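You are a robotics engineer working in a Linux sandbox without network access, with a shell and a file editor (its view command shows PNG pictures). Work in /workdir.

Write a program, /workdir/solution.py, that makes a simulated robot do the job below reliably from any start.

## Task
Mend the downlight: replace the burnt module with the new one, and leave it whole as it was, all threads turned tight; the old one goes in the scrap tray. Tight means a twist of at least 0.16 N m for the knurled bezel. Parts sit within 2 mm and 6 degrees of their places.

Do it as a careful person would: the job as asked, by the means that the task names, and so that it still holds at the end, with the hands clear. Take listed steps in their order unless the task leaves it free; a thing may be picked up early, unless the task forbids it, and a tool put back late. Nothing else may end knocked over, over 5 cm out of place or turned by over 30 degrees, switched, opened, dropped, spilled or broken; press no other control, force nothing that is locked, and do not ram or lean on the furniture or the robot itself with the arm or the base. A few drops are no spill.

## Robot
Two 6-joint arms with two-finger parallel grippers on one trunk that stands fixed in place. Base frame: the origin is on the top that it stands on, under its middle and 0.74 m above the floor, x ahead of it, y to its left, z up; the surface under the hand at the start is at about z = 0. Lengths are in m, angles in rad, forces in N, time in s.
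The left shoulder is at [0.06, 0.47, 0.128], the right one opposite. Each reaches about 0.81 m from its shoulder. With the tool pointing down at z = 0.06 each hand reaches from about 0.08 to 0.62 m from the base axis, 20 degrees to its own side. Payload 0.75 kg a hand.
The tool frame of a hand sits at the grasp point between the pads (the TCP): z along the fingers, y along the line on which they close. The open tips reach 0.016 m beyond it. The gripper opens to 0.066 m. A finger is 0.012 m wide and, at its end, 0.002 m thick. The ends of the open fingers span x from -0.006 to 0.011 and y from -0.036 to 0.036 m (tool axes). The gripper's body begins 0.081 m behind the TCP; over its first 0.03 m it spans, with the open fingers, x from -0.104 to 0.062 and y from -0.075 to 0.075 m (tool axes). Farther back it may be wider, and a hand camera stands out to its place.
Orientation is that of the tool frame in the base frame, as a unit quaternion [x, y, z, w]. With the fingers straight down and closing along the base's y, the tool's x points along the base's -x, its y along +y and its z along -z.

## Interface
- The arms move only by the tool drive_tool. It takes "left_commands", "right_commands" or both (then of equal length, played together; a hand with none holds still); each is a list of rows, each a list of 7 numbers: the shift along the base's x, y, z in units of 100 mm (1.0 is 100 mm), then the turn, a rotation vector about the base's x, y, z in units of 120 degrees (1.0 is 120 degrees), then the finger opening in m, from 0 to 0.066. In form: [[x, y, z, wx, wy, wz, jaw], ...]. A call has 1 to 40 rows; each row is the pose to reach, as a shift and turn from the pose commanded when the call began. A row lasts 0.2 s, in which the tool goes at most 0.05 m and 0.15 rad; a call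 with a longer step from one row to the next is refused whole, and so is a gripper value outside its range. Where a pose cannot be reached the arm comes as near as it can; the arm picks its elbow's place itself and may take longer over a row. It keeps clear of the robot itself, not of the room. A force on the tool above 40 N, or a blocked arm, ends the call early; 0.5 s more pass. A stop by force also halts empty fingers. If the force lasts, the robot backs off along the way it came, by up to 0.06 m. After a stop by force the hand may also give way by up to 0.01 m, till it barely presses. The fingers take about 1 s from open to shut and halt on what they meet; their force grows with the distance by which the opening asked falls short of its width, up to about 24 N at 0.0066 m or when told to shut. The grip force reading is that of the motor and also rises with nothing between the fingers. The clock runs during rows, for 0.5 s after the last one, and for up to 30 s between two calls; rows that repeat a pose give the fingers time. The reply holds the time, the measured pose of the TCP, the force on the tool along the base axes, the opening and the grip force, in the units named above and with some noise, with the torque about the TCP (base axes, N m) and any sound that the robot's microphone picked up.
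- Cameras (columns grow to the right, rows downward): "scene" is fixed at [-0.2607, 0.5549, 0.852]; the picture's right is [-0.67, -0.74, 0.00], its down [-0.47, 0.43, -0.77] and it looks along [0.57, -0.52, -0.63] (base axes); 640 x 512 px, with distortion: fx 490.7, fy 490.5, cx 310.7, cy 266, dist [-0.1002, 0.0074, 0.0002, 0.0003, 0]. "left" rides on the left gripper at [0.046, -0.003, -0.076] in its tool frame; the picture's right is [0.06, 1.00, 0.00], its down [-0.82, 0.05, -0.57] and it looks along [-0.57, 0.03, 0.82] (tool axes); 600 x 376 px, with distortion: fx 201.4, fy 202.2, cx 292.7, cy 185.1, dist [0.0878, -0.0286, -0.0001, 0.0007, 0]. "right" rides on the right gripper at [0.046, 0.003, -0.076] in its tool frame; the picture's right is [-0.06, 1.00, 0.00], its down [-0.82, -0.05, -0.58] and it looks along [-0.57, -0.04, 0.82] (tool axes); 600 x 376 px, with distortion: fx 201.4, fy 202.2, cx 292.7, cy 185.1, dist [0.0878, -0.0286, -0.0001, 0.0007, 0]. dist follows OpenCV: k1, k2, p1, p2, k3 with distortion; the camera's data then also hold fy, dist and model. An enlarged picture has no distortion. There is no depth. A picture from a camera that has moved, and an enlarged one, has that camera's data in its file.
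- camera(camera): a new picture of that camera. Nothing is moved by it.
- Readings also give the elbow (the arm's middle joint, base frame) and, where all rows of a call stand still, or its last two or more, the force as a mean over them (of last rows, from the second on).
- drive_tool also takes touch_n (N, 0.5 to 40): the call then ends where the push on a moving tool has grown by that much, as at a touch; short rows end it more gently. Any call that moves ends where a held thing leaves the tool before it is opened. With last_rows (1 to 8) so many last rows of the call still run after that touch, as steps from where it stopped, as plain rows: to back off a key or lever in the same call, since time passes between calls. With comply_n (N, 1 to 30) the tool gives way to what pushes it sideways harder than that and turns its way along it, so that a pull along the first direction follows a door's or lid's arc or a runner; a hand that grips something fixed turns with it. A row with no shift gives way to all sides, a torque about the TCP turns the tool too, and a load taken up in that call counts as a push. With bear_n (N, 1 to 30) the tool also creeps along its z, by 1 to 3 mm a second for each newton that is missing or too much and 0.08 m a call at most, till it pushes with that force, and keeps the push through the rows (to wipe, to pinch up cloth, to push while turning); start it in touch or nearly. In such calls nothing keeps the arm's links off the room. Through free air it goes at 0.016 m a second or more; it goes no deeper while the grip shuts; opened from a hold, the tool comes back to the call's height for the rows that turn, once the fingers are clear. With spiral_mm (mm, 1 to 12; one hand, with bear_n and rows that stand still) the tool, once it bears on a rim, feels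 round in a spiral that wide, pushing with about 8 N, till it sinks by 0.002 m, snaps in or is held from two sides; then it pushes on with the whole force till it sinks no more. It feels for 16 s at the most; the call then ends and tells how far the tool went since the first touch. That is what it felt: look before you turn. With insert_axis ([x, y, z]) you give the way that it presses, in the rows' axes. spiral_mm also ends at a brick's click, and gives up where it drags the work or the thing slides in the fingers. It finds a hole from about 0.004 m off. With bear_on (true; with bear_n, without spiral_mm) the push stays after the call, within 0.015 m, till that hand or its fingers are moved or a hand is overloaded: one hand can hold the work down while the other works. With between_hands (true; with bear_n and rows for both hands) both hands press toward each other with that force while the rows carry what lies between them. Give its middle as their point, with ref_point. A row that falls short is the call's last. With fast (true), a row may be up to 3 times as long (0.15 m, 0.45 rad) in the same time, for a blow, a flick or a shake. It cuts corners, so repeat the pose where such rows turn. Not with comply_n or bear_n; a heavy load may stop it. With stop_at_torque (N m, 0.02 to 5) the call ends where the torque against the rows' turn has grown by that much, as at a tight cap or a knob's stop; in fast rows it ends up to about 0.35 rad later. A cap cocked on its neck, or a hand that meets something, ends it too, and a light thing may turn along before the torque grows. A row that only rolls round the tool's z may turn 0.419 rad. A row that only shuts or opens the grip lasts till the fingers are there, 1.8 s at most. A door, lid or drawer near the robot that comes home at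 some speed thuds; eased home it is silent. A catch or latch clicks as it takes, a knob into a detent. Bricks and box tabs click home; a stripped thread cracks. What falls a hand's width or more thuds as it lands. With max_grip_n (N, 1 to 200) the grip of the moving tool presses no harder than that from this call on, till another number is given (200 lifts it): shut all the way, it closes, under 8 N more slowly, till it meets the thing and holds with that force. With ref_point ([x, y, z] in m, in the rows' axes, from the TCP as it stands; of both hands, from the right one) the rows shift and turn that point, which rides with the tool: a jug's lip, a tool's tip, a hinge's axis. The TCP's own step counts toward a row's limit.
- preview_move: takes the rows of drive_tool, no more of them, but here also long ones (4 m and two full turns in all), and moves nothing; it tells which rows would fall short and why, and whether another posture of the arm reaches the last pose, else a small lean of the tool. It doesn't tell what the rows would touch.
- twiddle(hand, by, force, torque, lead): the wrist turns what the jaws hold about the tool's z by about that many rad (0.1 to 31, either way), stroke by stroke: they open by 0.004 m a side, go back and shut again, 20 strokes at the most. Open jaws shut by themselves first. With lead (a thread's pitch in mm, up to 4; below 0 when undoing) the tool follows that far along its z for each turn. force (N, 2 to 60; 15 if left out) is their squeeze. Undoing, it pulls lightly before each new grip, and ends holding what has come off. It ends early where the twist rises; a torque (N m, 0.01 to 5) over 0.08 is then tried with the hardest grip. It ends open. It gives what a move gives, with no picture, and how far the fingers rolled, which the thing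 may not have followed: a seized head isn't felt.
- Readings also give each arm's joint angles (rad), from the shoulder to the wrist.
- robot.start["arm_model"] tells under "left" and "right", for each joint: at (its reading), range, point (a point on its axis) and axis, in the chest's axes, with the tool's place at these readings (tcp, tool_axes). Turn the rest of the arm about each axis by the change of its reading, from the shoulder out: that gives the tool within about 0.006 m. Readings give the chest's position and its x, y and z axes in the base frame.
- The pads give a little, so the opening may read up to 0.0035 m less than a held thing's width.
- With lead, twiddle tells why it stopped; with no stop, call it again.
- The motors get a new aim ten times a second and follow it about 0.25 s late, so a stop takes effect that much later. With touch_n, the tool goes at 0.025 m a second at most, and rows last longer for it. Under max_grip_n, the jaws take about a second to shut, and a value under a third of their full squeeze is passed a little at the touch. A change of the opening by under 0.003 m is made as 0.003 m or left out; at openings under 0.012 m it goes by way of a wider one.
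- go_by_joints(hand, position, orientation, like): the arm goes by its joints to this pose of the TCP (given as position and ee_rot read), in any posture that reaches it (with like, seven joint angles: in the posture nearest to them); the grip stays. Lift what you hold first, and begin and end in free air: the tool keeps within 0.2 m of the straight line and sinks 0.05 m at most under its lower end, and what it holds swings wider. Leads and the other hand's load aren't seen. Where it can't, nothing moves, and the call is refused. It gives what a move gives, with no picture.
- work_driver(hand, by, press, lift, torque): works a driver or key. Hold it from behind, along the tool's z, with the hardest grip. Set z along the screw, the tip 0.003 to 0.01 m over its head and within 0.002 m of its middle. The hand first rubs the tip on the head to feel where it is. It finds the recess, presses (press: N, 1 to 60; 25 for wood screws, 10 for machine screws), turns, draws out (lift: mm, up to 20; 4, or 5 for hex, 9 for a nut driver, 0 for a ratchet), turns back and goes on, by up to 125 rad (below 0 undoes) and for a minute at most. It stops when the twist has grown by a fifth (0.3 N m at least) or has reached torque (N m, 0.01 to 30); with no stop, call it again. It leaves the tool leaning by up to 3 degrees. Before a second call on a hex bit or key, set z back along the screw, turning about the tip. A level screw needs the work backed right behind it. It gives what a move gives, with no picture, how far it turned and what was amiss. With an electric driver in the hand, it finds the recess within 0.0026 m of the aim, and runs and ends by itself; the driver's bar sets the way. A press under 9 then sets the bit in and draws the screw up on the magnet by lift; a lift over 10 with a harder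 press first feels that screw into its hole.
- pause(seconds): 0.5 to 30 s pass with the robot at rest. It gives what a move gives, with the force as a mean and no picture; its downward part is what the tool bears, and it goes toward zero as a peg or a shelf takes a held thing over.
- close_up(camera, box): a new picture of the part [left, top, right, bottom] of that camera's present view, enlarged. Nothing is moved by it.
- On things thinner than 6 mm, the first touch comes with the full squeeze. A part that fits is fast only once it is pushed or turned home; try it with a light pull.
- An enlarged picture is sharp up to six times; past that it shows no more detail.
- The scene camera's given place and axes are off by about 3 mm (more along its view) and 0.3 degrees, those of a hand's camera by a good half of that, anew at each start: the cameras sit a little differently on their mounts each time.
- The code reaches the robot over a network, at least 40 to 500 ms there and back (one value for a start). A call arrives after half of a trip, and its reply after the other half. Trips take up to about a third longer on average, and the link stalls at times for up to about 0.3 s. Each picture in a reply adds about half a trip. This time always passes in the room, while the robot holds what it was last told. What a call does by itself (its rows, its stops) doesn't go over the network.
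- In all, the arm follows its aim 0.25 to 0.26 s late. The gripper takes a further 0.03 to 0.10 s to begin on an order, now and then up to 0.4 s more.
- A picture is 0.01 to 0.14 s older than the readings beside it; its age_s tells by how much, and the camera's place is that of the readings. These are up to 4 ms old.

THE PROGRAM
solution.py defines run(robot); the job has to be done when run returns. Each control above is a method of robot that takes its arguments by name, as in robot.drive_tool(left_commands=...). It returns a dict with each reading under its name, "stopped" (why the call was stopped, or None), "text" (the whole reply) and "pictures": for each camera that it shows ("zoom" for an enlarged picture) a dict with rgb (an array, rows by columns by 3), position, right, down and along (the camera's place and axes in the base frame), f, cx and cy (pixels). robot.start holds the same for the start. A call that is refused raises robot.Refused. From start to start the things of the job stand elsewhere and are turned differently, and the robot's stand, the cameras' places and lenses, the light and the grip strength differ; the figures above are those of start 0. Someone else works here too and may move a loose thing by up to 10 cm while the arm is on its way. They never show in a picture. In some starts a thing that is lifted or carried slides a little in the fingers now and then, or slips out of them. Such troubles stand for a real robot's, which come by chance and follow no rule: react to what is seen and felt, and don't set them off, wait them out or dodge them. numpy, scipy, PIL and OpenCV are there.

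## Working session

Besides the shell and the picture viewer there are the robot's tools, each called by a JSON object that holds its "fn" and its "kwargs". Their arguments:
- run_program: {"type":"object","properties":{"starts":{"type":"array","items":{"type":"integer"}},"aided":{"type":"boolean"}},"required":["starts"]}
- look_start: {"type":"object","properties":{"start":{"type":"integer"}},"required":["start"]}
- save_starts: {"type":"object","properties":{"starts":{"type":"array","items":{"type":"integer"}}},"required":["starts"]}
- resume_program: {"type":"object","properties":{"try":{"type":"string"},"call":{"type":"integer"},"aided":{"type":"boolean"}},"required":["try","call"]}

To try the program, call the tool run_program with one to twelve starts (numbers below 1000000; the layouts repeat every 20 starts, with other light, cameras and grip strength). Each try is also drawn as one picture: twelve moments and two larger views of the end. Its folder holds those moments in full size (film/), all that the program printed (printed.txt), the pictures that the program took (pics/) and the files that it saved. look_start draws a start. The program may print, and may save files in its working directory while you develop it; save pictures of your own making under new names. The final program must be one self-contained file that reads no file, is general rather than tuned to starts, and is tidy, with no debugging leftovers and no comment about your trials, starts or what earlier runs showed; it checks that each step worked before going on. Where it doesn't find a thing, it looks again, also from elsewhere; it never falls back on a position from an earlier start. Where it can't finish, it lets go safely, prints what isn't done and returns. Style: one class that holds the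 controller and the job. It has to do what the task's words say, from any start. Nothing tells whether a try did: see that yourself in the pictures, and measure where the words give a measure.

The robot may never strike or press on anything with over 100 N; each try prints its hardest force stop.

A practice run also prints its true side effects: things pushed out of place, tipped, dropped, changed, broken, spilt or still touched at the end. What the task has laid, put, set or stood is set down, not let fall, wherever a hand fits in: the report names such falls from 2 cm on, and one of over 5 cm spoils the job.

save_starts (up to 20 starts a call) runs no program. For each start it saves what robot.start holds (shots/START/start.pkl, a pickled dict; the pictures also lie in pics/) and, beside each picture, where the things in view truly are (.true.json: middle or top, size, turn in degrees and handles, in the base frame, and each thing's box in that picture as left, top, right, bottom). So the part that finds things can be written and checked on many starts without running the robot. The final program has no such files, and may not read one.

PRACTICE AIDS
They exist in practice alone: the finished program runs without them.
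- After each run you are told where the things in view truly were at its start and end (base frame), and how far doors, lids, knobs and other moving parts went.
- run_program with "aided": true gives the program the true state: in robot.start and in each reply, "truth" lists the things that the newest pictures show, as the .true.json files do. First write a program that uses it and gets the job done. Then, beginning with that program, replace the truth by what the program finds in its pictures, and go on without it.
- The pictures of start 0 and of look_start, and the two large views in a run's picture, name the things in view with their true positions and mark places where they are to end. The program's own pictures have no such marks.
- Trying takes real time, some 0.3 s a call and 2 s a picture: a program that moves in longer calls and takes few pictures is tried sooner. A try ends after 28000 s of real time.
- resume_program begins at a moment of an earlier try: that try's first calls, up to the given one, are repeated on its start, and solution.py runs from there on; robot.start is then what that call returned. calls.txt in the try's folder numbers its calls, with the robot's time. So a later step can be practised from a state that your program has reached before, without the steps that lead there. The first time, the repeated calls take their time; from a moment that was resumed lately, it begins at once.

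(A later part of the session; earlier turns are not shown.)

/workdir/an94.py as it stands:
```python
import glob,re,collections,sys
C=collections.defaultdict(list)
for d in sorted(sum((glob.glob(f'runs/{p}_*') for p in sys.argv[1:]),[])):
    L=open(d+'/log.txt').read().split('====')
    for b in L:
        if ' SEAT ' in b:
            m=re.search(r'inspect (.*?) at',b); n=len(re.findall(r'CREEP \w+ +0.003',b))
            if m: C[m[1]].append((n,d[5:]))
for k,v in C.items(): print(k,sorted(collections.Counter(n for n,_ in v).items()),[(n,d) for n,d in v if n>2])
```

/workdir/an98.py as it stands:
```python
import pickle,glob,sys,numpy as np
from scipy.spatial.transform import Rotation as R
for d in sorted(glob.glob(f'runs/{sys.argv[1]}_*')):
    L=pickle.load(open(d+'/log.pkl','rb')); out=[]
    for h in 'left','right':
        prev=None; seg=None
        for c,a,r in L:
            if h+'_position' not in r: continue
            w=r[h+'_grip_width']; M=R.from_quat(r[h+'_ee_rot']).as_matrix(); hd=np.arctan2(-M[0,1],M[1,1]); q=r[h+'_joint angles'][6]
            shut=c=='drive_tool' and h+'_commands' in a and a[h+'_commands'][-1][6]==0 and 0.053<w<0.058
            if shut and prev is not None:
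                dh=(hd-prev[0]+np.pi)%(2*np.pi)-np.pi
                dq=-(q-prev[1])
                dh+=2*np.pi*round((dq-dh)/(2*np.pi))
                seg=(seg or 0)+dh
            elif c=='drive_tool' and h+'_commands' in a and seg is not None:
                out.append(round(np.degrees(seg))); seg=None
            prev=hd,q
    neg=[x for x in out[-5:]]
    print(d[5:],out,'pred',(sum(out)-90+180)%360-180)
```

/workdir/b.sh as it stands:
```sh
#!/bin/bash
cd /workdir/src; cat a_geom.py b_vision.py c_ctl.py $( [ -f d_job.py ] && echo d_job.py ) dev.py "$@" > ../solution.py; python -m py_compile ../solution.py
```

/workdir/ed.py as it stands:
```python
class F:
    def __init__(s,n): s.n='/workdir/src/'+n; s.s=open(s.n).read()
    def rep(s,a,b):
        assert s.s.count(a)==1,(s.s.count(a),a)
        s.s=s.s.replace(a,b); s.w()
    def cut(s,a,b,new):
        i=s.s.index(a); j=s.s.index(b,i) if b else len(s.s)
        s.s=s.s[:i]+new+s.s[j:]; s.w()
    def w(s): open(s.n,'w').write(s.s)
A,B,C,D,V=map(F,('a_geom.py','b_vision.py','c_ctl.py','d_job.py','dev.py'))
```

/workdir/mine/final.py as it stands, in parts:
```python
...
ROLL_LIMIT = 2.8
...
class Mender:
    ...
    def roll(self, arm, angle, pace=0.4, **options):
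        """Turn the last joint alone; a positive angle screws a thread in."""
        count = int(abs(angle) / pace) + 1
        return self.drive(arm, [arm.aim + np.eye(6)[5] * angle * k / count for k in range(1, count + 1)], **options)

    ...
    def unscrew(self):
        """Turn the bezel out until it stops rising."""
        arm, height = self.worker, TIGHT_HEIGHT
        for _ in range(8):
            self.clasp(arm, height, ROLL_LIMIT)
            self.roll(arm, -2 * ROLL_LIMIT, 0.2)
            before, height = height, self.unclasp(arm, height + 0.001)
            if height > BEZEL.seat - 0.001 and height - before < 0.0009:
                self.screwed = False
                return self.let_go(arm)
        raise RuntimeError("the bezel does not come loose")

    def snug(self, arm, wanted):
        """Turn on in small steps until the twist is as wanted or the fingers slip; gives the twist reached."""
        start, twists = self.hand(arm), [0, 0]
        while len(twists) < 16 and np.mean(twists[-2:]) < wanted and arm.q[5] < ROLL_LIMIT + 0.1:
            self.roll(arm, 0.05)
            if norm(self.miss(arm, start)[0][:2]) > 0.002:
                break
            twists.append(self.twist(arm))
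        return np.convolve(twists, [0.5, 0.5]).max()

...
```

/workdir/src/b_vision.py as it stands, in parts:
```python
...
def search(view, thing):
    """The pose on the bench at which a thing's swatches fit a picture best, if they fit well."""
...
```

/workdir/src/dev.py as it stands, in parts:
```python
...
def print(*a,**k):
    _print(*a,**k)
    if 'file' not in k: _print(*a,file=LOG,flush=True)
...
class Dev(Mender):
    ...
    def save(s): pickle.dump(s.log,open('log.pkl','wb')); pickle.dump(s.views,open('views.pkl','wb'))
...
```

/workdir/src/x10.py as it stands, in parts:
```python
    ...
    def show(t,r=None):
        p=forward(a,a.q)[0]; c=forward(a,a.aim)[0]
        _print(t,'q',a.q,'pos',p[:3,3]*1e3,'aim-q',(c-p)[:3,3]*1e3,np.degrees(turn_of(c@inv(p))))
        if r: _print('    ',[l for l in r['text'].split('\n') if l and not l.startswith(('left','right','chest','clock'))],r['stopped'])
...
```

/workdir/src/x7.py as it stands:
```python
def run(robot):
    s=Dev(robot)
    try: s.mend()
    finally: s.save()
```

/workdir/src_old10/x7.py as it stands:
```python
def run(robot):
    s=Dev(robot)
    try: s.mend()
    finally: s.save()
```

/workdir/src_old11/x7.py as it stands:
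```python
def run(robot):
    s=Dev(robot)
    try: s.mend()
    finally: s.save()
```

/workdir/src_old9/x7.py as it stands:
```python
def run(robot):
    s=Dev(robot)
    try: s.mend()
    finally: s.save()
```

```bash
cd /workdir; python an98.py 055 | grep -E "237|245|240"; python an94.py 054 055; for s in 237 245; do echo == $s; sed -n '/TIGHTEN/,$p' runs/055_start$s/log.txt | grep -E "roll|inspect|>>|SNUG" | cut -c1-175 | tail -22; done
```

```text
055_start237 [-399, -399, -399, -399, -12, 13, 400, 400, 400, 240] pred 115
055_start240 [321, 320, 320, 320, 17, -44, -321, -321, -320, -121] pred 81
055_start245 [321, 320, 320, 320, 320, 14, -14, -320, -321, -321, -111] pred 78
new module [(1, 24)] []
reflector with its lens [(1, 22), (2, 2)] []
bezel [(1, 24)] []
== 237
320   378     roll -2.80 l [  2.1  -0.9 119.5] tilt [ 0.2 -0.1] q6 -2.79 F [-0.5, 0.9, -0.3] M [-0.05, 0.0, -0.02] w 0.0661
330   393   roll 5.60 l [-0.6 -0.3 77.5] tilt [-0.5  0.7] q6 2.78 F [-2.9, 1.1, 2.8] M [0.34, -0.02, 0.1] w 0.0555
332   396   roll -2.79 l [ 0.9 -2.7 77.9] tilt [-0.2 -0. ] q6 0.02 F [-0.2, -1.0, 0.7] M [0.04, -0.02, -0.04] w 0.0661
333   396   inspect bezel at [-0.19  0.05 51.83] tilt 0.2 yaw -0.1 d [-0.19  0.05 -0.52] 0.2
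334   399     roll -2.81 l [ 1.6 -1.5 76.7] tilt [-0.1  0.3] q6 -2.80 F [-0.8, 0.0, 0.4] M [-0.05, 0.01, 0.01] w 0.0661
342   412   roll 5.60 l [-0.7 -0.2 79.7] tilt [ 0.  -0.7] q6 2.79 F [1.1, -4.6, -0.5] M [-0.14, -0.05, 0.09] w 0.0559
344   415   roll -2.79 l [-2.3  2.3 80.1] tilt [-0.4 -0.1] q6 0.02 F [0.4, 0.8, -0.8] M [0.04, 0.02, -0.03] w 0.0657
345   415   inspect bezel at [ 0.19 -0.35 50.7 ] tilt 0.2 yaw -0.1 d [ 0.19 -0.35 -0.13] 0.2
346   418     roll -2.82 l [-1.1  2.  79.6] tilt [-0.1 -0.3] q6 -2.80 F [0.4, -2.3, -1.4] M [0.01, 0.0, -0.02] w 0.0657
352   428   roll 5.60 l [-0.4 -0.3 77. ] tilt [-0.1  0.4] q6 2.77 F [-1.1, 3.1, 1.0] M [0.3, -0.15, 0.07] w 0.0562
354   431   roll -2.79 l [-0.8 -1.  76.8] tilt [-0.3  0.3] q6 0.02 F [-2.5, 3.1, -0.2] M [-0.02, -0.03, -0.01] w 0.0661
355   431   inspect bezel at [ 0.14 -0.2  49.37] tilt 0.2 yaw -0.1 d [ 0.14 -0.2  -0.33] 0.2
356   434     roll -2.81 l [-0.2 -2.3 76.8] tilt [-0.1 -0.1] q6 -2.80 F [0.2, 1.5, 0.5] M [0.0, -0.02, 0.0] w 0.0661
365   444   >> ['stopped in row 12 (left hand): the torque grew by the amount asked; the commanded pose is now the measured one']
365   444   roll 5.60 l [ 0.2 -0.3 77.4] tilt [-0.1  0.1] q6 -0.76 F [-0.1, -0.3, 1.0] M [-0.09, 0.08, -0.34] w 0.0555
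365   444   SNUG left 0.32999999999999996
366   445     roll 0.05 l [ 0.2 -0.3 77.4] tilt [-0.1  0. ] q6 -0.75 F [-0.6, -0.2, 1.3] M [0.05, 0.04, 0.34] w 0.0555
367   446     roll 0.05 l [ 0.5 -0.5 77.3] tilt [-0.1  0. ] q6 -0.71 F [1.0, -2.1, 1.3] M [0.05, -0.01, 0.7] w 0.0555
369   448   roll 0.69 l [ 1.1 -0.4 76.9] tilt [0.2 0. ] q6 -0.00 F [1.7, -1.7, -0.3] M [0.06, -0.01, 0.01] w 0.0661
370   448   inspect bezel at [-0.01 -0.04 48.66] tilt 0.2 yaw -0.1 d [-0.01 -0.04  0.28] 0.2
== 245
334   395   roll 5.60 r [-0.2 -0.3 78.5] tilt [0.3 0. ] q6 2.86 F [-0.2, 0.9, 0.0] M [0.03, -0.52, 0.08] w 0.0562
336   398   roll -2.87 r [-1.8 -0.3 77.9] tilt [-0.2  0.2] q6 0.01 F [1.2, 0.6, 1.6] M [-0.04, 0.0, 0.01] w 0.0659
337   398   inspect bezel at [-0.18  0.05 51.95] tilt 0.2 yaw 0.0 d [-0.18  0.05 -0.13] 0.2
338   401     roll -2.80 r [-2.7 -2.8 76.7] tilt [-0.6 -0.6] q6 -2.79 F [-2.1, -2.8, 0.6] M [0.04, -0.02, -0.02] w 0.0659
344   412   roll 5.60 r [-0.3  0.2 77.8] tilt [0.5 0.2] q6 2.86 F [2.7, 2.8, -5.8] M [0.07, 0.05, 0.07] w 0.0558
346   415   roll -2.87 r [-2.8  1.  79.3] tilt [0.1 0.2] q6 0.01 F [1.0, 1.6, -0.5] M [-0.01, 0.03, -0.04] w 0.0659
347   415   inspect bezel at [-0.23  0.04 50.33] tilt 0.3 yaw 0.0 d [-0.23  0.04 -0.59] 0.3
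348   418     roll -2.81 r [-3.4 -0.9 79.6] tilt [-0.  -0.4] q6 -2.79 F [-0.9, -0.6, -1.2] M [0.03, -0.04, -0.05] w 0.0659
353   429   roll 5.60 r [-0.3 -0.6 75.1] tilt [0.2 0.1] q6 2.85 F [2.6, 6.0, -2.0] M [0.04, 0.05, 0.06] w 0.0551
355   432   roll -2.85 r [-0.5 -1.4 75.8] tilt [-0.2  0.2] q6 0.01 F [0.5, 1.4, -0.8] M [0.01, -0.02, -0.03] w 0.0659
356   432   inspect bezel at [-0.18 -0.13 49.41] tilt 0.3 yaw 0.0 d [-0.18 -0.13  0.07] 0.3
357   435     roll -2.80 r [-0.2 -3.9 76.1] tilt [-0.1 -0.4] q6 -2.78 F [-0.7, -0.2, -0.7] M [-0.03, 0.04, -0.05] w 0.0659
362   443   >> ['stopped in row 10 (right hand): the torque grew by the amount asked; the commanded pose is now the measured one']
362   443   roll 5.60 r [ 0.2 -1.9 76.6] tilt [-0.1 -0.1] q6 -1.03 F [-0.4, 0.3, 4.6] M [0.12, -0.06, -0.16] w 0.0554
362   443   SNUG right 0.31
363   444     roll 0.05 r [ 0.3 -2.  76.6] tilt [ 0.  -0.2] q6 -1.01 F [-1.0, -1.7, -3.3] M [0.26, -0.32, 0.17] w 0.0554
364   444     roll 0.05 r [ 0.2 -2.1 76.6] tilt [ 0.1 -0.2] q6 -0.96 F [-1.5, -2.2, 0.0] M [0.25, -0.35, 0.25] w 0.0554
365   445     roll 0.05 r [ 0.1 -2.1 76.5] tilt [ 0.1 -0.2] q6 -0.91 F [-1.6, -2.4, -0.1] M [0.2, -0.32, 0.23] w 0.0554
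366   446     roll 0.05 r [ 0.1 -2.1 76.5] tilt [ 0.1 -0.2] q6 -0.86 F [-0.6, -1.2, 2.3] M [-0.04, -0.01, 0.33] w 0.0554
367   447     roll 0.05 r [-0.  -2.1 76.5] tilt [ 0.2 -0.3] q6 -0.81 F [-1.0, -1.2, 3.6] M [-0.03, -0.04, 0.32] w 0.0554
369   449   roll 0.79 r [-1.2 -1.4 76.5] tilt [-0.3 -0. ] q6 -0.02 F [-0.5, -0.6, 1.0] M [0.03, 0.0, 0.04] w 0.0655
370   449   inspect bezel at [-0.09 -0.28 48.93] tilt 0.3 yaw 0.0 d [-0.09 -0.28  0.55] 0.3
```

```bash
cd /workdir; python - <<'E'
import glob,re
import numpy as np
out=[]
for d in sorted(glob.glob('runs/04[2-9]_*')+glob.glob('runs/05*')):
    try: t=open(d+'/log.txt').read()
    except: continue
    if 'SNUG' not in t: continue
    b=t[t.rindex('SNUG'):]
    w=float(re.search(r'SNUG \w+ ([\d.]+)',b)[1])
    m=[float(x) for x in re.findall(r'roll 0\.05 .*M \[.*?, .*?, (.*?)\]',b)]
    out.append((max(m),d[5:],round(w,2),m))
out.sort(reverse=True)
print(len(out)); 
for o in out[:8]: print(o)
print('...')
for o in sorted(out,key=lambda o:-len(o[3]))[:6]: print(o)
print(np.bincount([len(o[3]) for o in out]))
E
```

```text
102
(0.7, '055_start237', 0.33, [0.34, 0.7])
(0.64, '049_start152', 0.33, [0.31, 0.64])
(0.53, '048_start131', 0.33, [0.33, 0.53])
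(0.39, '055_start236', 0.32, [0.39, 0.37])
(0.39, '053_start220', 0.36, [0.22, 0.27, 0.34, 0.32, 0.37, 0.39])
(0.39, '053_start212', 0.32, [0.33, 0.39])
(0.39, '046_start127', 0.34, [0.24, 0.28, 0.28, 0.31, 0.39])
(0.38, '055_start247', 0.32, [0.23, 0.24, 0.29, 0.29, 0.29, 0.38])
...
(0.37, '042_start105', 0.34, [0.18, 0.21, 0.28, 0.34, 0.29, 0.37, 0.35])
(0.34, '042_start107', 0.33, [0.19, 0.25, 0.24, 0.29, 0.32, 0.33, 0.34])
(0.39, '053_start220', 0.36, [0.22, 0.27, 0.34, 0.32, 0.37, 0.39])
(0.38, '055_start247', 0.32, [0.23, 0.24, 0.29, 0.29, 0.29, 0.38])
(0.38, '048_start136', 0.33, [0.22, 0.26, 0.3, 0.32, 0.31, 0.38])
(0.36, '054_start226', 0.33, [0.24, 0.2, 0.27, 0.31, 0.32, 0.36])
[ 0  0 32 23 21 16  8  2]
```

```bash
cd /workdir; python - <<'E'
from ed import *
D.rep("""        while len(twists) < 16 and np.mean(twists[-2:]) < wanted and arm.q[5] < ROLL_LIMIT + 0.1:
            self.roll(arm, 0.05)""","""        while len(twists) < 20 and np.mean(twists[-2:]) < wanted and arm.q[5] < ROLL_LIMIT + 0.1:
            self.roll(arm, 0.05 if twists[-1] < wanted - 0.03 else 0.02)""")
E
./b.sh x7.py
```

```text
(no output)
```

{"fn": "run_program", "kwargs": {"starts": [248,249,250,251,252,253,254,255,256,257,258,259]}}

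```text
start 248: the program ran to its end; ended at 533 s after 363 calls; force stops 0; side effects: none; picture: runs/056_start248/film.png
truly, at the start (base frame, m): new module middle [0.429, -0.338, 0.008], turned 5.0 degrees; frosted lens middle [0.367, -0.1, 0.091], turned -90.0 degrees; knurled bezel middle [0.367, -0.1, 0.074], turned -90.0 degrees; scrap tray top [0.357, 0.185, 0.004], turned -87.0 degrees; scrap tray middle [0.357, 0.185, 0.018], turned -87.0 degrees; leaflet middle [0.576, -0.007, 0.133], turned -81.0 degrees
truly, at the end (base frame, m): new module middle [0.367, -0.1, 0.068], turned 90.0 degrees; frosted lens middle [0.366, -0.101, 0.091], turned -90.0 degrees; knurled bezel middle [0.367, -0.1, 0.075], turned 94.0 degrees; burnt module middle [0.358, 0.185, 0.012], turned -51.0 degrees; scrap tray top [0.357, 0.185, 0.004], turned -87.0 degrees; scrap tray middle [0.357, 0.185, 0.018], turned -87.0 degrees
The bezel is down and holds a twist of over 0.25 N m.
The downlight is mended.

start 249: the program ran to its end; ended at 564 s after 436 calls; force stops 0; side effects: none; picture: runs/056_start249/film.png
truly, at the start (base frame, m): new module middle [0.338, -0.245, 0.008], turned -26.0 degrees; frosted lens middle [0.367, -0.05, 0.091], turned -90.0 degrees; knurled bezel middle [0.367, -0.05, 0.074], turned -90.0 degrees; scrap tray top [0.357, 0.235, 0.004], turned -87.0 degrees; scrap tray middle [0.357, 0.235, 0.018], turned -87.0 degrees; leaflet middle [0.582, -0.035, 0.133], turned -80.0 degrees
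truly, at the end (base frame, m): frosted lens middle [0.366, -0.05, 0.091], turned -90.0 degrees; knurled bezel middle [0.367, -0.05, 0.075], turned 112.0 degrees; burnt module middle [0.358, 0.234, 0.012], turned -50.0 degrees; scrap tray top [0.357, 0.235, 0.004], turned -87.0 degrees; scrap tray middle [0.357, 0.235, 0.018], turned -87.0 degrees
Trouble: stopped in row 3 (right hand): the held thing left the tool; the commanded pose is now the measured one.
The bezel is down and holds a twist of over 0.26 N m.
The downlight is mended.

start 250: the program ran to its end; ended at 413 s after 345 calls; force stops 0; side effects: none; picture: runs/056_start250/film.png
truly, at the start (base frame, m): new module middle [0.252, -0.057, 0.008], turned 109.0 degrees; frosted lens middle [0.317, 0.05, 0.091], turned -90.0 degrees; knurled bezel middle [0.317, 0.05, 0.074], turned -90.0 degrees; scrap tray top [0.307, 0.335, 0.004], turned -87.0 degrees; leaflet middle [0.491, -0.053, 0.133], turned -92.0 degrees; scrap tray middle [0.307, 0.335, 0.018], turned -87.0 degrees
truly, at the end (base frame, m): frosted lens middle [0.317, 0.049, 0.09], turned -88.0 degrees; knurled bezel middle [0.317, 0.05, 0.075], turned 113.0 degrees; burnt module middle [0.303, 0.334, 0.012], turned -61.0 degrees; scrap tray top [0.307, 0.335, 0.004], turned -87.0 degrees; scrap tray middle [0.307, 0.335, 0.018], turned -87.0 degrees
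The bezel is down and holds a twist of over 0.24 N m.
The downlight is mended.

start 251: the program ran to its end; ended at 421 s after 337 calls; force stops 0; side effects: none; picture: runs/056_start251/film.png
truly, at the start (base frame, m): new module middle [0.138, -0.063, 0.008], turned 101.0 degrees; frosted lens middle [0.317, 0.0, 0.091], turned -90.0 degrees; knurled bezel middle [0.317, 0.0, 0.074], turned -90.0 degrees; scrap tray top [0.307, 0.285, 0.004], turned -87.0 degrees; leaflet middle [0.517, -0.141, 0.133], turned -84.0 degrees; scrap tray middle [0.307, 0.285, 0.018], turned -87.0 degrees
truly, at the end (base frame, m): frosted lens middle [0.317, 0.0, 0.091], turned -91.0 degrees; knurled bezel middle [0.317, 0.0, 0.075], turned 115.0 degrees; burnt module middle [0.306, 0.287, 0.012], turned -67.0 degrees; scrap tray top [0.307, 0.285, 0.004], turned -87.0 degrees; scrap tray middle [0.307, 0.285, 0.018], turned -87.0 degrees
The bezel is down and holds a twist of over 0.26 N m.
The downlight is mended.

start 252: the program ran to its end; ended at 525 s after 376 calls; force stops 0; side effects: none; picture: runs/056_start252/film.png
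truly, at the start (base frame, m): new module middle [0.142, -0.062, 0.008], turned -130.0 degrees; frosted lens middle [0.367, 0.0, 0.091], turned -90.0 degrees; knurled bezel middle [0.367, 0.0, 0.074], turned -90.0 degrees; scrap tray top [0.357, 0.285, 0.004], turned -87.0 degrees; scrap tray middle [0.357, 0.285, 0.018], turned -87.0 degrees; leaflet middle [0.618, 0.061, 0.133], turned -93.0 degrees
truly, at the end (base frame, m): frosted lens middle [0.367, -0.001, 0.091], turned -89.0 degrees; knurled bezel middle [0.367, 0.0, 0.075], turned 119.0 degrees; burnt module middle [0.354, 0.285, 0.012], turned -64.0 degrees; scrap tray top [0.357, 0.285, 0.004], turned -87.0 degrees; scrap tray middle [0.357, 0.285, 0.018], turned -87.0 degrees
The bezel is down and holds a twist of over 0.25 N m.
The downlight is mended.

start 253: the program ran to its end; ended at 535 s after 387 calls; force stops 0; side effects: none; picture: runs/056_start253/film.png
truly, at the start (base frame, m): new module middle [0.404, -0.097, 0.008], turned -46.0 degrees; frosted lens middle [0.367, 0.0, 0.091], turned -90.0 degrees; knurled bezel middle [0.367, 0.0, 0.074], turned -90.0 degrees; scrap tray top [0.357, 0.285, 0.004], turned -87.0 degrees; scrap tray middle [0.357, 0.285, 0.018], turned -87.0 degrees; leaflet middle [0.594, 0.043, 0.133], turned -99.0 degrees
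truly, at the end (base frame, m): frosted lens middle [0.367, 0.001, 0.091], turned -89.0 degrees; knurled bezel middle [0.367, 0.0, 0.075], turned 119.0 degrees; scrap tray middle [0.356, 0.284, 0.018], turned -87.0 degrees
The bezel is down and holds a twist of over 0.25 N m.
The downlight is mended.

start 254: the program ran to its end; ended at 501 s after 368 calls; force stops 0; side effects: none; picture: runs/056_start254/film.png
truly, at the start (base frame, m): new module middle [0.271, 0.043, 0.008], turned 126.0 degrees; frosted lens middle [0.367, 0.0, 0.091], turned -90.0 degrees; knurled bezel middle [0.367, 0.0, 0.074], turned -90.0 degrees; scrap tray top [0.357, 0.285, 0.004], turned -87.0 degrees; scrap tray middle [0.357, 0.285, 0.018], turned -87.0 degrees; leaflet middle [0.602, -0.004, 0.133], turned -97.0 degrees
truly, at the end (base frame, m): frosted lens middle [0.367, -0.001, 0.091], turned -90.0 degrees; knurled bezel middle [0.367, 0.0, 0.075], turned 117.0 degrees; burnt module middle [0.357, 0.284, 0.012], turned -64.0 degrees; scrap tray top [0.357, 0.285, 0.004], turned -87.0 degrees; scrap tray middle [0.357, 0.285, 0.018], turned -87.0 degrees
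The bezel is down and holds a twist of over 0.26 N m.
The downlight is mended.

start 255: the program ran to its end; ended at 688 s after 403 calls; force stops 0; side effects: none; picture: runs/056_start255/film.png
truly, at the start (base frame, m): new module middle [0.2, -0.187, 0.008], turned 24.0 degrees; frosted lens middle [0.317, 0.0, 0.091], turned -90.0 degrees; knurled bezel middle [0.317, 0.0, 0.074], turned -90.0 degrees; scrap tray top [0.307, 0.285, 0.004], turned -87.0 degrees; scrap tray middle [0.307, 0.285, 0.018], turned -87.0 degrees; leaflet middle [0.56, -0.106, 0.133], turned -85.0 degrees
truly, at the end (base frame, m): frosted lens middle [0.316, 0.0, 0.091], turned -91.0 degrees; knurled bezel middle [0.317, 0.0, 0.075], turned 108.0 degrees; burnt module middle [0.304, 0.286, 0.012], turned -66.0 degrees; scrap tray top [0.307, 0.285, 0.004], turned -87.0 degrees; scrap tray middle [0.307, 0.285, 0.018], turned -87.0 degrees
The bezel is down and holds a twist of over 0.24 N m.
The downlight is mended.

start 256: the program ran to its end; ended at 498 s after 392 calls; force stops 0; side effects: none; picture: runs/056_start256/film.png
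truly, at the start (base frame, m): new module middle [0.449, 0.077, 0.008], turned -47.0 degrees; frosted lens middle [0.367, 0.0, 0.091], turned -90.0 degrees; knurled bezel middle [0.367, 0.0, 0.074], turned -90.0 degrees; scrap tray top [0.357, 0.285, 0.004], turned -87.0 degrees; scrap tray middle [0.357, 0.285, 0.018], turned -87.0 degrees; leaflet middle [0.608, -0.118, 0.133], turned -88.0 degrees
truly, at the end (base frame, m): frosted lens middle [0.367, 0.0, 0.091], turned -92.0 degrees; knurled bezel middle [0.367, 0.0, 0.075], turned 6.0 degrees; scrap tray middle [0.357, 0.285, 0.018], turned -87.0 degrees
Trouble: the bezel is stuck.
The bezel is down and holds a twist of over 0.24 N m.
The downlight is mended.

start 257: the program ran to its end; ended at 593 s after 384 calls; force stops 0; side effects: none; picture: runs/056_start257/film.png
truly, at the start (base frame, m): new module middle [0.359, -0.132, 0.008], turned 4.0 degrees; frosted lens middle [0.367, 0.05, 0.091], turned -90.0 degrees; knurled bezel middle [0.367, 0.05, 0.074], turned -90.0 degrees; scrap tray top [0.357, 0.335, 0.004], turned -87.0 degrees; leaflet middle [0.561, 0.05, 0.133], turned -93.0 degrees; scrap tray middle [0.357, 0.335, 0.018], turned -87.0 degrees
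truly, at the end (base frame, m): frosted lens middle [0.367, 0.05, 0.091], turned -93.0 degrees; knurled bezel middle [0.367, 0.05, 0.075], turned 116.0 degrees; burnt module middle [0.357, 0.335, 0.012], turned -61.0 degrees; scrap tray top [0.357, 0.335, 0.004], turned -87.0 degrees; scrap tray middle [0.357, 0.335, 0.018], turned -87.0 degrees
The bezel is down and holds a twist of over 0.26 N m.
The downlight is mended.

start 258: the program ran to its end; ended at 507 s after 396 calls; force stops 0; side effects: none; picture: runs/056_start258/film.png
truly, at the start (base frame, m): new module middle [0.369, -0.221, 0.008], turned 58.0 degrees; frosted lens middle [0.367, -0.05, 0.091], turned -90.0 degrees; knurled bezel middle [0.367, -0.05, 0.074], turned -90.0 degrees; scrap tray top [0.357, 0.235, 0.004], turned -87.0 degrees; leaflet middle [0.539, -0.083, 0.133], turned -86.0 degrees; scrap tray middle [0.357, 0.235, 0.018], turned -87.0 degrees
truly, at the end (base frame, m): frosted lens middle [0.367, -0.05, 0.091], turned -89.0 degrees; knurled bezel middle [0.367, -0.05, 0.075], turned 99.0 degrees; burnt module middle [0.356, 0.233, 0.012], turned -48.0 degrees; scrap tray top [0.357, 0.235, 0.004], turned -87.0 degrees; scrap tray middle [0.357, 0.235, 0.018], turned -87.0 degrees; screw holder middle [0.267, 0.81, 0.008], turned -90.0 degrees
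The bezel is down and holds a twist of over 0.24 N m.
The downlight is mended.

start 259: the program ran to its end; ended at 520 s after 394 calls; force stops 0; side effects: none; picture: runs/056_start259/film.png
truly, at the start (base frame, m): new module middle [0.154, -0.211, 0.008], turned 3.0 degrees; frosted lens middle [0.367, -0.05, 0.091], turned -90.0 degrees; knurled bezel middle [0.367, -0.05, 0.074], turned -90.0 degrees; scrap tray top [0.357, 0.235, 0.004], turned -87.0 degrees; leaflet middle [0.583, -0.107, 0.133], turned -86.0 degrees; scrap tray middle [0.357, 0.235, 0.018], turned -87.0 degrees
truly, at the end (base frame, m): round reflector middle [0.367, -0.05, 0.08], turned -89.0 degrees; frosted lens middle [0.367, -0.05, 0.091], turned -89.0 degrees; knurled bezel middle [0.367, -0.05, 0.075], turned 114.0 degrees; burnt module middle [0.357, 0.233, 0.012], turned -28.0 degrees; scrap tray top [0.357, 0.235, 0.004], turned -87.0 degrees; scrap tray middle [0.357, 0.235, 0.018], turned -87.0 degrees; screw holder middle [0.267, 0.81, 0.008], turned -90.0 degrees
The bezel is down and holds a twist of over 0.26 N m.
The downlight is mended.
```

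```bash
cd /workdir; for s in 253 256; do grep "====" runs/056_start$s/log.txt | tail -1 | cut -c1-200; done; sed -n '/UNSCREW/,/stuck/p' runs/056_start256/log.txt | grep -vE "SETTLE|REST|CREEP" | grep -E "roll (-5|5)|inspect|>>|grip|====|^ *[0-9]+ +[0-9]+ +\. +5.0|stuck|sight" | cut -c1-165 | tail -32; sed -n '/stuck/,$p' runs/056_start256/log.txt | grep -E "roll (-5|5)|inspect bezel|====" | cut -c1-150 | head -9; python an98.py 056 | grep 256; python - <<'E'
from PIL import Image
a=[Image.open(f'/workdir/runs/056_start{s}/film.png').crop((0,600,1280,1000)) for s in (253,256)]
M=Image.new('RGB',(1280,800)); M.paste(a[0],(0,0)); M.paste(a[1],(0,400)); M.save('/workdir/mine/show.png')
E
```

```text
382   526 ==== withdraw {'burn': [351, 289, 12, 0], 'new ': [365, 1, 68, 0], 'refl': [365, 2, 80, 0], 'lens': [365, 2, 91, 0], 'beze': [365, 1, 75, 0]}
387   489 ==== withdraw {'burn': [356, 295, 12, 0], 'new ': [368, 11, 68, 0], 'refl': [368, 11, 80, 0], 'lens': [368, 11, 91, 0], 'beze': [368, 11, 75, 0]}
281   356     grip l [-0.6  0.5 78.7] tilt [  8.7 -12.2] q6 -0.01 F [0.0, 0.2, 0.8] M [-0.06, 0.0, 0.0] w 0.0589
288   362     sight left [367.77  11.14   0.  ] ['new ', 'refl', 'lens', 'refl'] share 0.97 score 222 reflector with its lens at [ 0.1  -0.04 70.99] tilt 0.1 yaw 0.0
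288   362 ==== step {'beze': [242, 61, 26, 0], 'burn': [356, 295, 12, 0], 'new ': [368, 11, 68, 0], 'refl': [368, 11, 80, 0], 'lens': [368, 11, 91, 0]}
290   365     sight left [241.54  60.56  25.75] ['beze'] share 0.98 score 159 bezel at [241.54  60.41  -0.41] tilt 0.3 yaw 0.0
298   374     grip l [-126.4   49.6   26.8] tilt [  5.8 -13.2] q6 -0.01 F [-0.7, 1.9, 4.8] M [0.12, -0.12, 0.07] w 0.0551
299   374     .   5.0 l [-126.3   49.1    4.6] tilt [ 0.4 -0.8] q6 -0.01 F [-1.1, 2.5, -0.5] M [-0.03, -0.05, -0.03] w 0.0551
300   375     .   5.0 l [-125.8   49.9    5.8] tilt [ 0.2 -0.9] q6 -0.01 F [1.0, -3.3, -1.9] M [-0.01, 0.01, 0.01] w 0.0551
301   376     .   5.0 l [-126.2   50.4   11. ] tilt [ 0.1 -0.1] q6 -0.01 F [2.8, -3.6, -2.8] M [0.04, 0.02, -0.02] w 0.0551
302   376   inspect bezel at [241.95  61.82  11.12] tilt 0.5 yaw 0.3 d [0.32 0.33 0.35] 0.4
302   376 ==== step {'burn': [356, 295, 12, 0], 'new ': [368, 11, 68, 0], 'refl': [368, 11, 80, 0], 'lens': [368, 11, 91, 0]}
305   380   inspect bezel at [  3.07   2.22 114.6 ] tilt 0.6 yaw 9.4 d [ 0.8  -0.29  0.36] 0.1
326   398     grip l [-0.7  1.  78.1] tilt [  8.1 -12.6] q6 0.01 F [-0.6, -0.1, 0.9] M [-0.05, 0.01, 0.03] w 0.0659
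334   405     sight left [367.77  11.14   0.  ] ['new ', 'refl', 'lens', 'refl', 'beze', 'beze', 'beze', 'beze'] share 0.85 score 125 bezel at [-0.4   0.54 53.08] ti
335   405 ==== step {'burn': [356, 295, 12, 0], 'new ': [368, 11, 68, 0], 'refl': [368, 11, 80, 0], 'lens': [368, 11, 91, 0], 'beze': [367, 12, 79, 0]}
343   417     grip l [-0.7  0.9 81.2] tilt [0.1 0.1] q6 -2.81 F [1.3, -2.2, -0.5] M [0.14, -0.09, 0.01] w 0.0556
344   426   roll 5.60 l [-0.8  0.6 80.2] tilt [-0.2 -0.2] q6 2.78 F [-2.0, 2.2, -1.6] M [-0.01, 0.06, 0.08] w 0.0554
345   427   grip l [ 0.   1.2 80.3] tilt [ 0.1 -0. ] q6 2.79 F [0.5, -0.6, -0.6] M [-0.02, 0.06, 0.04] w 0.0659
347   429   inspect bezel at [ 0.17 -0.05 51.93] tilt 0.3 yaw 0.4 d [ 0.17 -0.05 -0.19] 0.3
353   437     grip l [-0.2 -0.9 79.9] tilt [ 0.1 -0.5] q6 -2.81 F [-1.5, 1.2, 0.5] M [-0.08, -0.04, 0.08] w 0.0559
354   443   roll 5.60 l [ 1.1 -0.4 78.3] tilt [ 0.  -0.6] q6 2.79 F [0.4, -1.2, -0.2] M [0.11, 0.02, 0.08] w 0.0556
355   444   grip l [ 0.6  0.6 78.4] tilt [-0.1 -0.2] q6 2.80 F [0.0, -0.3, 0.1] M [-0.07, -0.03, 0.05] w 0.0656
357   446   inspect bezel at [ 0.13  0.54 50.42] tilt 0.3 yaw 0.4 d [ 0.13  0.54 -0.5 ] 0.3
361   452     grip l [ 0.1 -1.  76. ] tilt [ 0.  -0.3] q6 -2.82 F [-1.3, 4.7, 0.0] M [-0.14, 0.1, -0.06] w 0.0559
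362   461   roll 5.60 l [ 1.2 -0.3 74.5] tilt [ 0.2 -0.1] q6 2.77 F [-1.5, 4.9, -0.4] M [-0.18, -0.12, 0.09] w 0.0556
363   462   grip l [ 0.1 -1.4 74.6] tilt [-0.  -0.1] q6 2.78 F [0.1, 0.6, -0.4] M [0.07, -0.04, 0.07] w 0.0656
365   464   inspect bezel at [ 0.13  0.33 49.33] tilt 0.2 yaw 0.4 d [ 0.13  0.33 -0.13] 0.2
374   475     grip l [-0.6  0.7 75.3] tilt [-0.2  0.4] q6 -2.81 F [2.5, -1.2, -0.2] M [0.11, 0.29, -0.03] w 0.0554
375   479   >> ['stopped in row 12 (left hand): the torque grew by the amount asked; the commanded pose is now the measured one']
375   479   roll 5.60 l [-0.2  0.4 74.8] tilt [-0.1  0.3] q6 -0.93 F [0.2, 0.2, 1.6] M [-0.14, 0.03, -0.23] w 0.0554
379   482   grip l [ 0.6  0.2 72.4] tilt [0.  0.3] q6 -0.84 F [2.4, -4.7, 0.2] M [0.02, 0.04, 0.06] w 0.0659
381   483   inspect bezel at [ 0.09  0.22 48.84] tilt 0.3 yaw 0.4 d [0.09 0.22 0.51] 0.3
387   489 ==== withdraw {'burn': [356, 295, 12, 0], 'new ': [368, 11, 68, 0], 'refl': [368, 11, 80, 0], 'lens': [368, 11, 91, 0], 'beze': [368, 11, 75, 0]}
 74   125 ==== recover {'burn': [368, 11, 68, 0], 'refl': [368, 11, 80, 0], 'lens': [368, 11, 91, 0], 'new ': [448, 89, 8, 0], 'beze': [367, 12, 79, 1
 80   130 ==== step {'burn': [368, 11, 68, 0], 'refl': [368, 11, 80, 0], 'lens': [368, 11, 91, 0], 'new ': [448, 89, 8, 0], 'beze': [368, 11, 79, 0]}
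 91   150   roll -5.60 l [-0.6 -0.1 76.4] tilt [ 0.3 -0.2] q6 -2.80 F [0.1, 1.6, 1.0] M [0.0, 0.02, -0.02] w 0.0556
 94   153   inspect bezel at [-0.1   0.04 53.48] tilt 0.3 yaw 0.4 d [-0.1   0.04  4.14] 0.3
102   168   roll -5.60 l [-0.6  0.1 82.1] tilt [ 0.3 -0.1] q6 -2.81 F [-2.1, 2.1, 0.2] M [-0.14, -0.04, -0.08] w 0.0551
105   172   inspect bezel at [ 0.21  0.13 53.21] tilt 0.3 yaw 0.4 d [ 0.21  0.13 -1.27] 0.3
111   177 ==== step {'burn': [368, 11, 68, 0], 'refl': [368, 11, 80, 0], 'lens': [368, 11, 91, 0], 'new ': [448, 89, 8, 0], 'beze': [368, 11, 79, 0]}
142   209   inspect bezel at [  0.09  -0.11 112.12] tilt 0.5 yaw -179.7 d [-0.26  0.28 -0.38] 0.3
142   209 ==== step {'burn': [368, 11, 68, 0], 'refl': [368, 11, 80, 0], 'lens': [368, 11, 91, 0], 'new ': [448, 89, 8, 0]}
056_start256 [-399, -400, -400, 0, -399, -399, -83, 9, 400, 400, 400, 248] pred 7
```

View /workdir/mine/show.png

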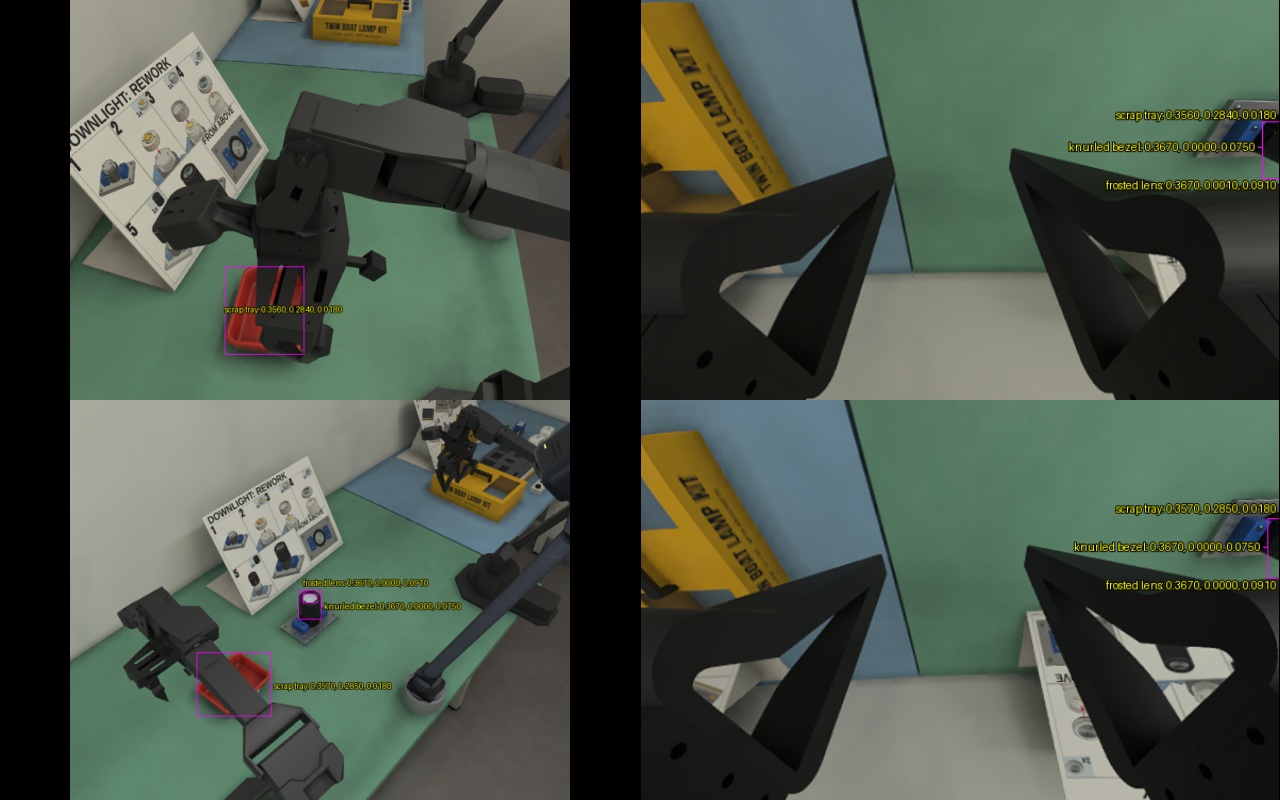

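```bash
cd /workdir; sed -n '1,/is stuck/p' runs/056_start256/log.txt | grep -E "inspect|roll -5|\. +5.0|\. +-4|stuck" | cut -c1-165; python - <<'E'
import glob,re
import numpy as np
H=[]
for d in sorted(glob.glob('runs/04[2-8]_*')+glob.glob('runs/05*')):
    try: t=open(d+'/log.txt').read()
    except: continue
    if 'UNSCREW' not in t: continue
    b=t[t.index('UNSCREW'):].split('====')[0]
    h=[float(x) for x in re.findall(r'inspect bezel at \[ *\S+ +\S+ +(\S+?) *\]',b)]
    H.append(h)
    if len(h)!=4: print(d,h)
A=np.array([h for h in H if len(h)==4]); print(len(A),A.mean(0),A.std(0),A.min(0),A.max(0)); D=np.diff(A); print(D.min(0),D.max(0),D.std(0))
E
```

```text
 29    63   roll -5.60 l [-0.6  0.8 76.9] tilt [ 0.4 -0.1] q6 -2.80 F [3.2, -4.2, 1.0] M [0.16, 0.06, -0.08] w 0.0554
 32    67   inspect bezel at [-0.02  0.12 50.07] tilt 0.3 yaw 0.4 d [-0.02  0.12  0.72] 0.3
 37    79   roll -5.60 l [ 0.3 -1.4 78.9] tilt [ 0.7 -0.6] q6 -2.78 F [0.8, -1.3, 4.9] M [0.17, -0.09, -0.08] w 0.0556
 40    82   inspect bezel at [-0.02  0.16 51.75] tilt 0.3 yaw 0.4 d [-0.02  0.16  0.7 ] 0.3
 47    96   roll -5.60 l [-0.3 -0.2 80.7] tilt [ 0.6 -0.3] q6 -2.80 F [3.5, -3.4, 4.7] M [0.14, 0.04, -0.07] w 0.0562
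 50   100   inspect bezel at [-0.13  0.42 52.58] tilt 0.3 yaw 0.4 d [-0.13  0.42 -0.2 ] 0.3
 67   119     .   5.0 l [-0.6  0.8 53.1] tilt [ 0.6 -0.7] q6 0.00 F [-0.7, 1.7, -6.8] M [-0.15, -0.12, -0.06] w 0.0559
 68   120     .   5.0 l [-0.7  1.1 53.2] tilt [ 0.8 -1. ] q6 0.00 F [0.8, -2.3, -12.0] M [-0.17, -0.14, 0.0] w 0.0559
Trouble: the bezel is stuck.
runs/045_start116 []
runs/055_start245 [49.81, 50.85, 52.07, 53.19, 53.2]
runs/056_start256 [50.07, 51.75, 52.58]
103 [50.04203883 51.38242718 52.7207767  53.20485437] [0.18964125 0.16898019 0.15182188 0.15018347] [49.03 50.98 52.26 52.79] [50.73 51.94 53.05 53.64]
[0.57 0.99 0.19] [2.13 1.72 0.87] [0.20304919 0.15028192 0.141177  ]
```

```bash
cd /workdir; python - <<'E'
from ed import *
D.rep("height - before < 0.0009:","height - before < 0.0007:")
E
./b.sh x7.py; python - <<'E'
import glob,re
for d in sorted(glob.glob('/workdir/runs/056*')):
    t=open(d+'/log.txt').read(); b=t[t.rindex('SNUG'):]
    print(d[-3:],re.search(r'SNUG \w+ ([\d.]{4})',b)[1],re.findall(r'roll 0\.0[25] .*M \[.*?, .*?, (.*?)\]',b))
E
```

```text
Traceback (most recent call last):
  File "<stdin>", line 4, in <module>
TypeError: 'NoneType' object is not subscriptable
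```

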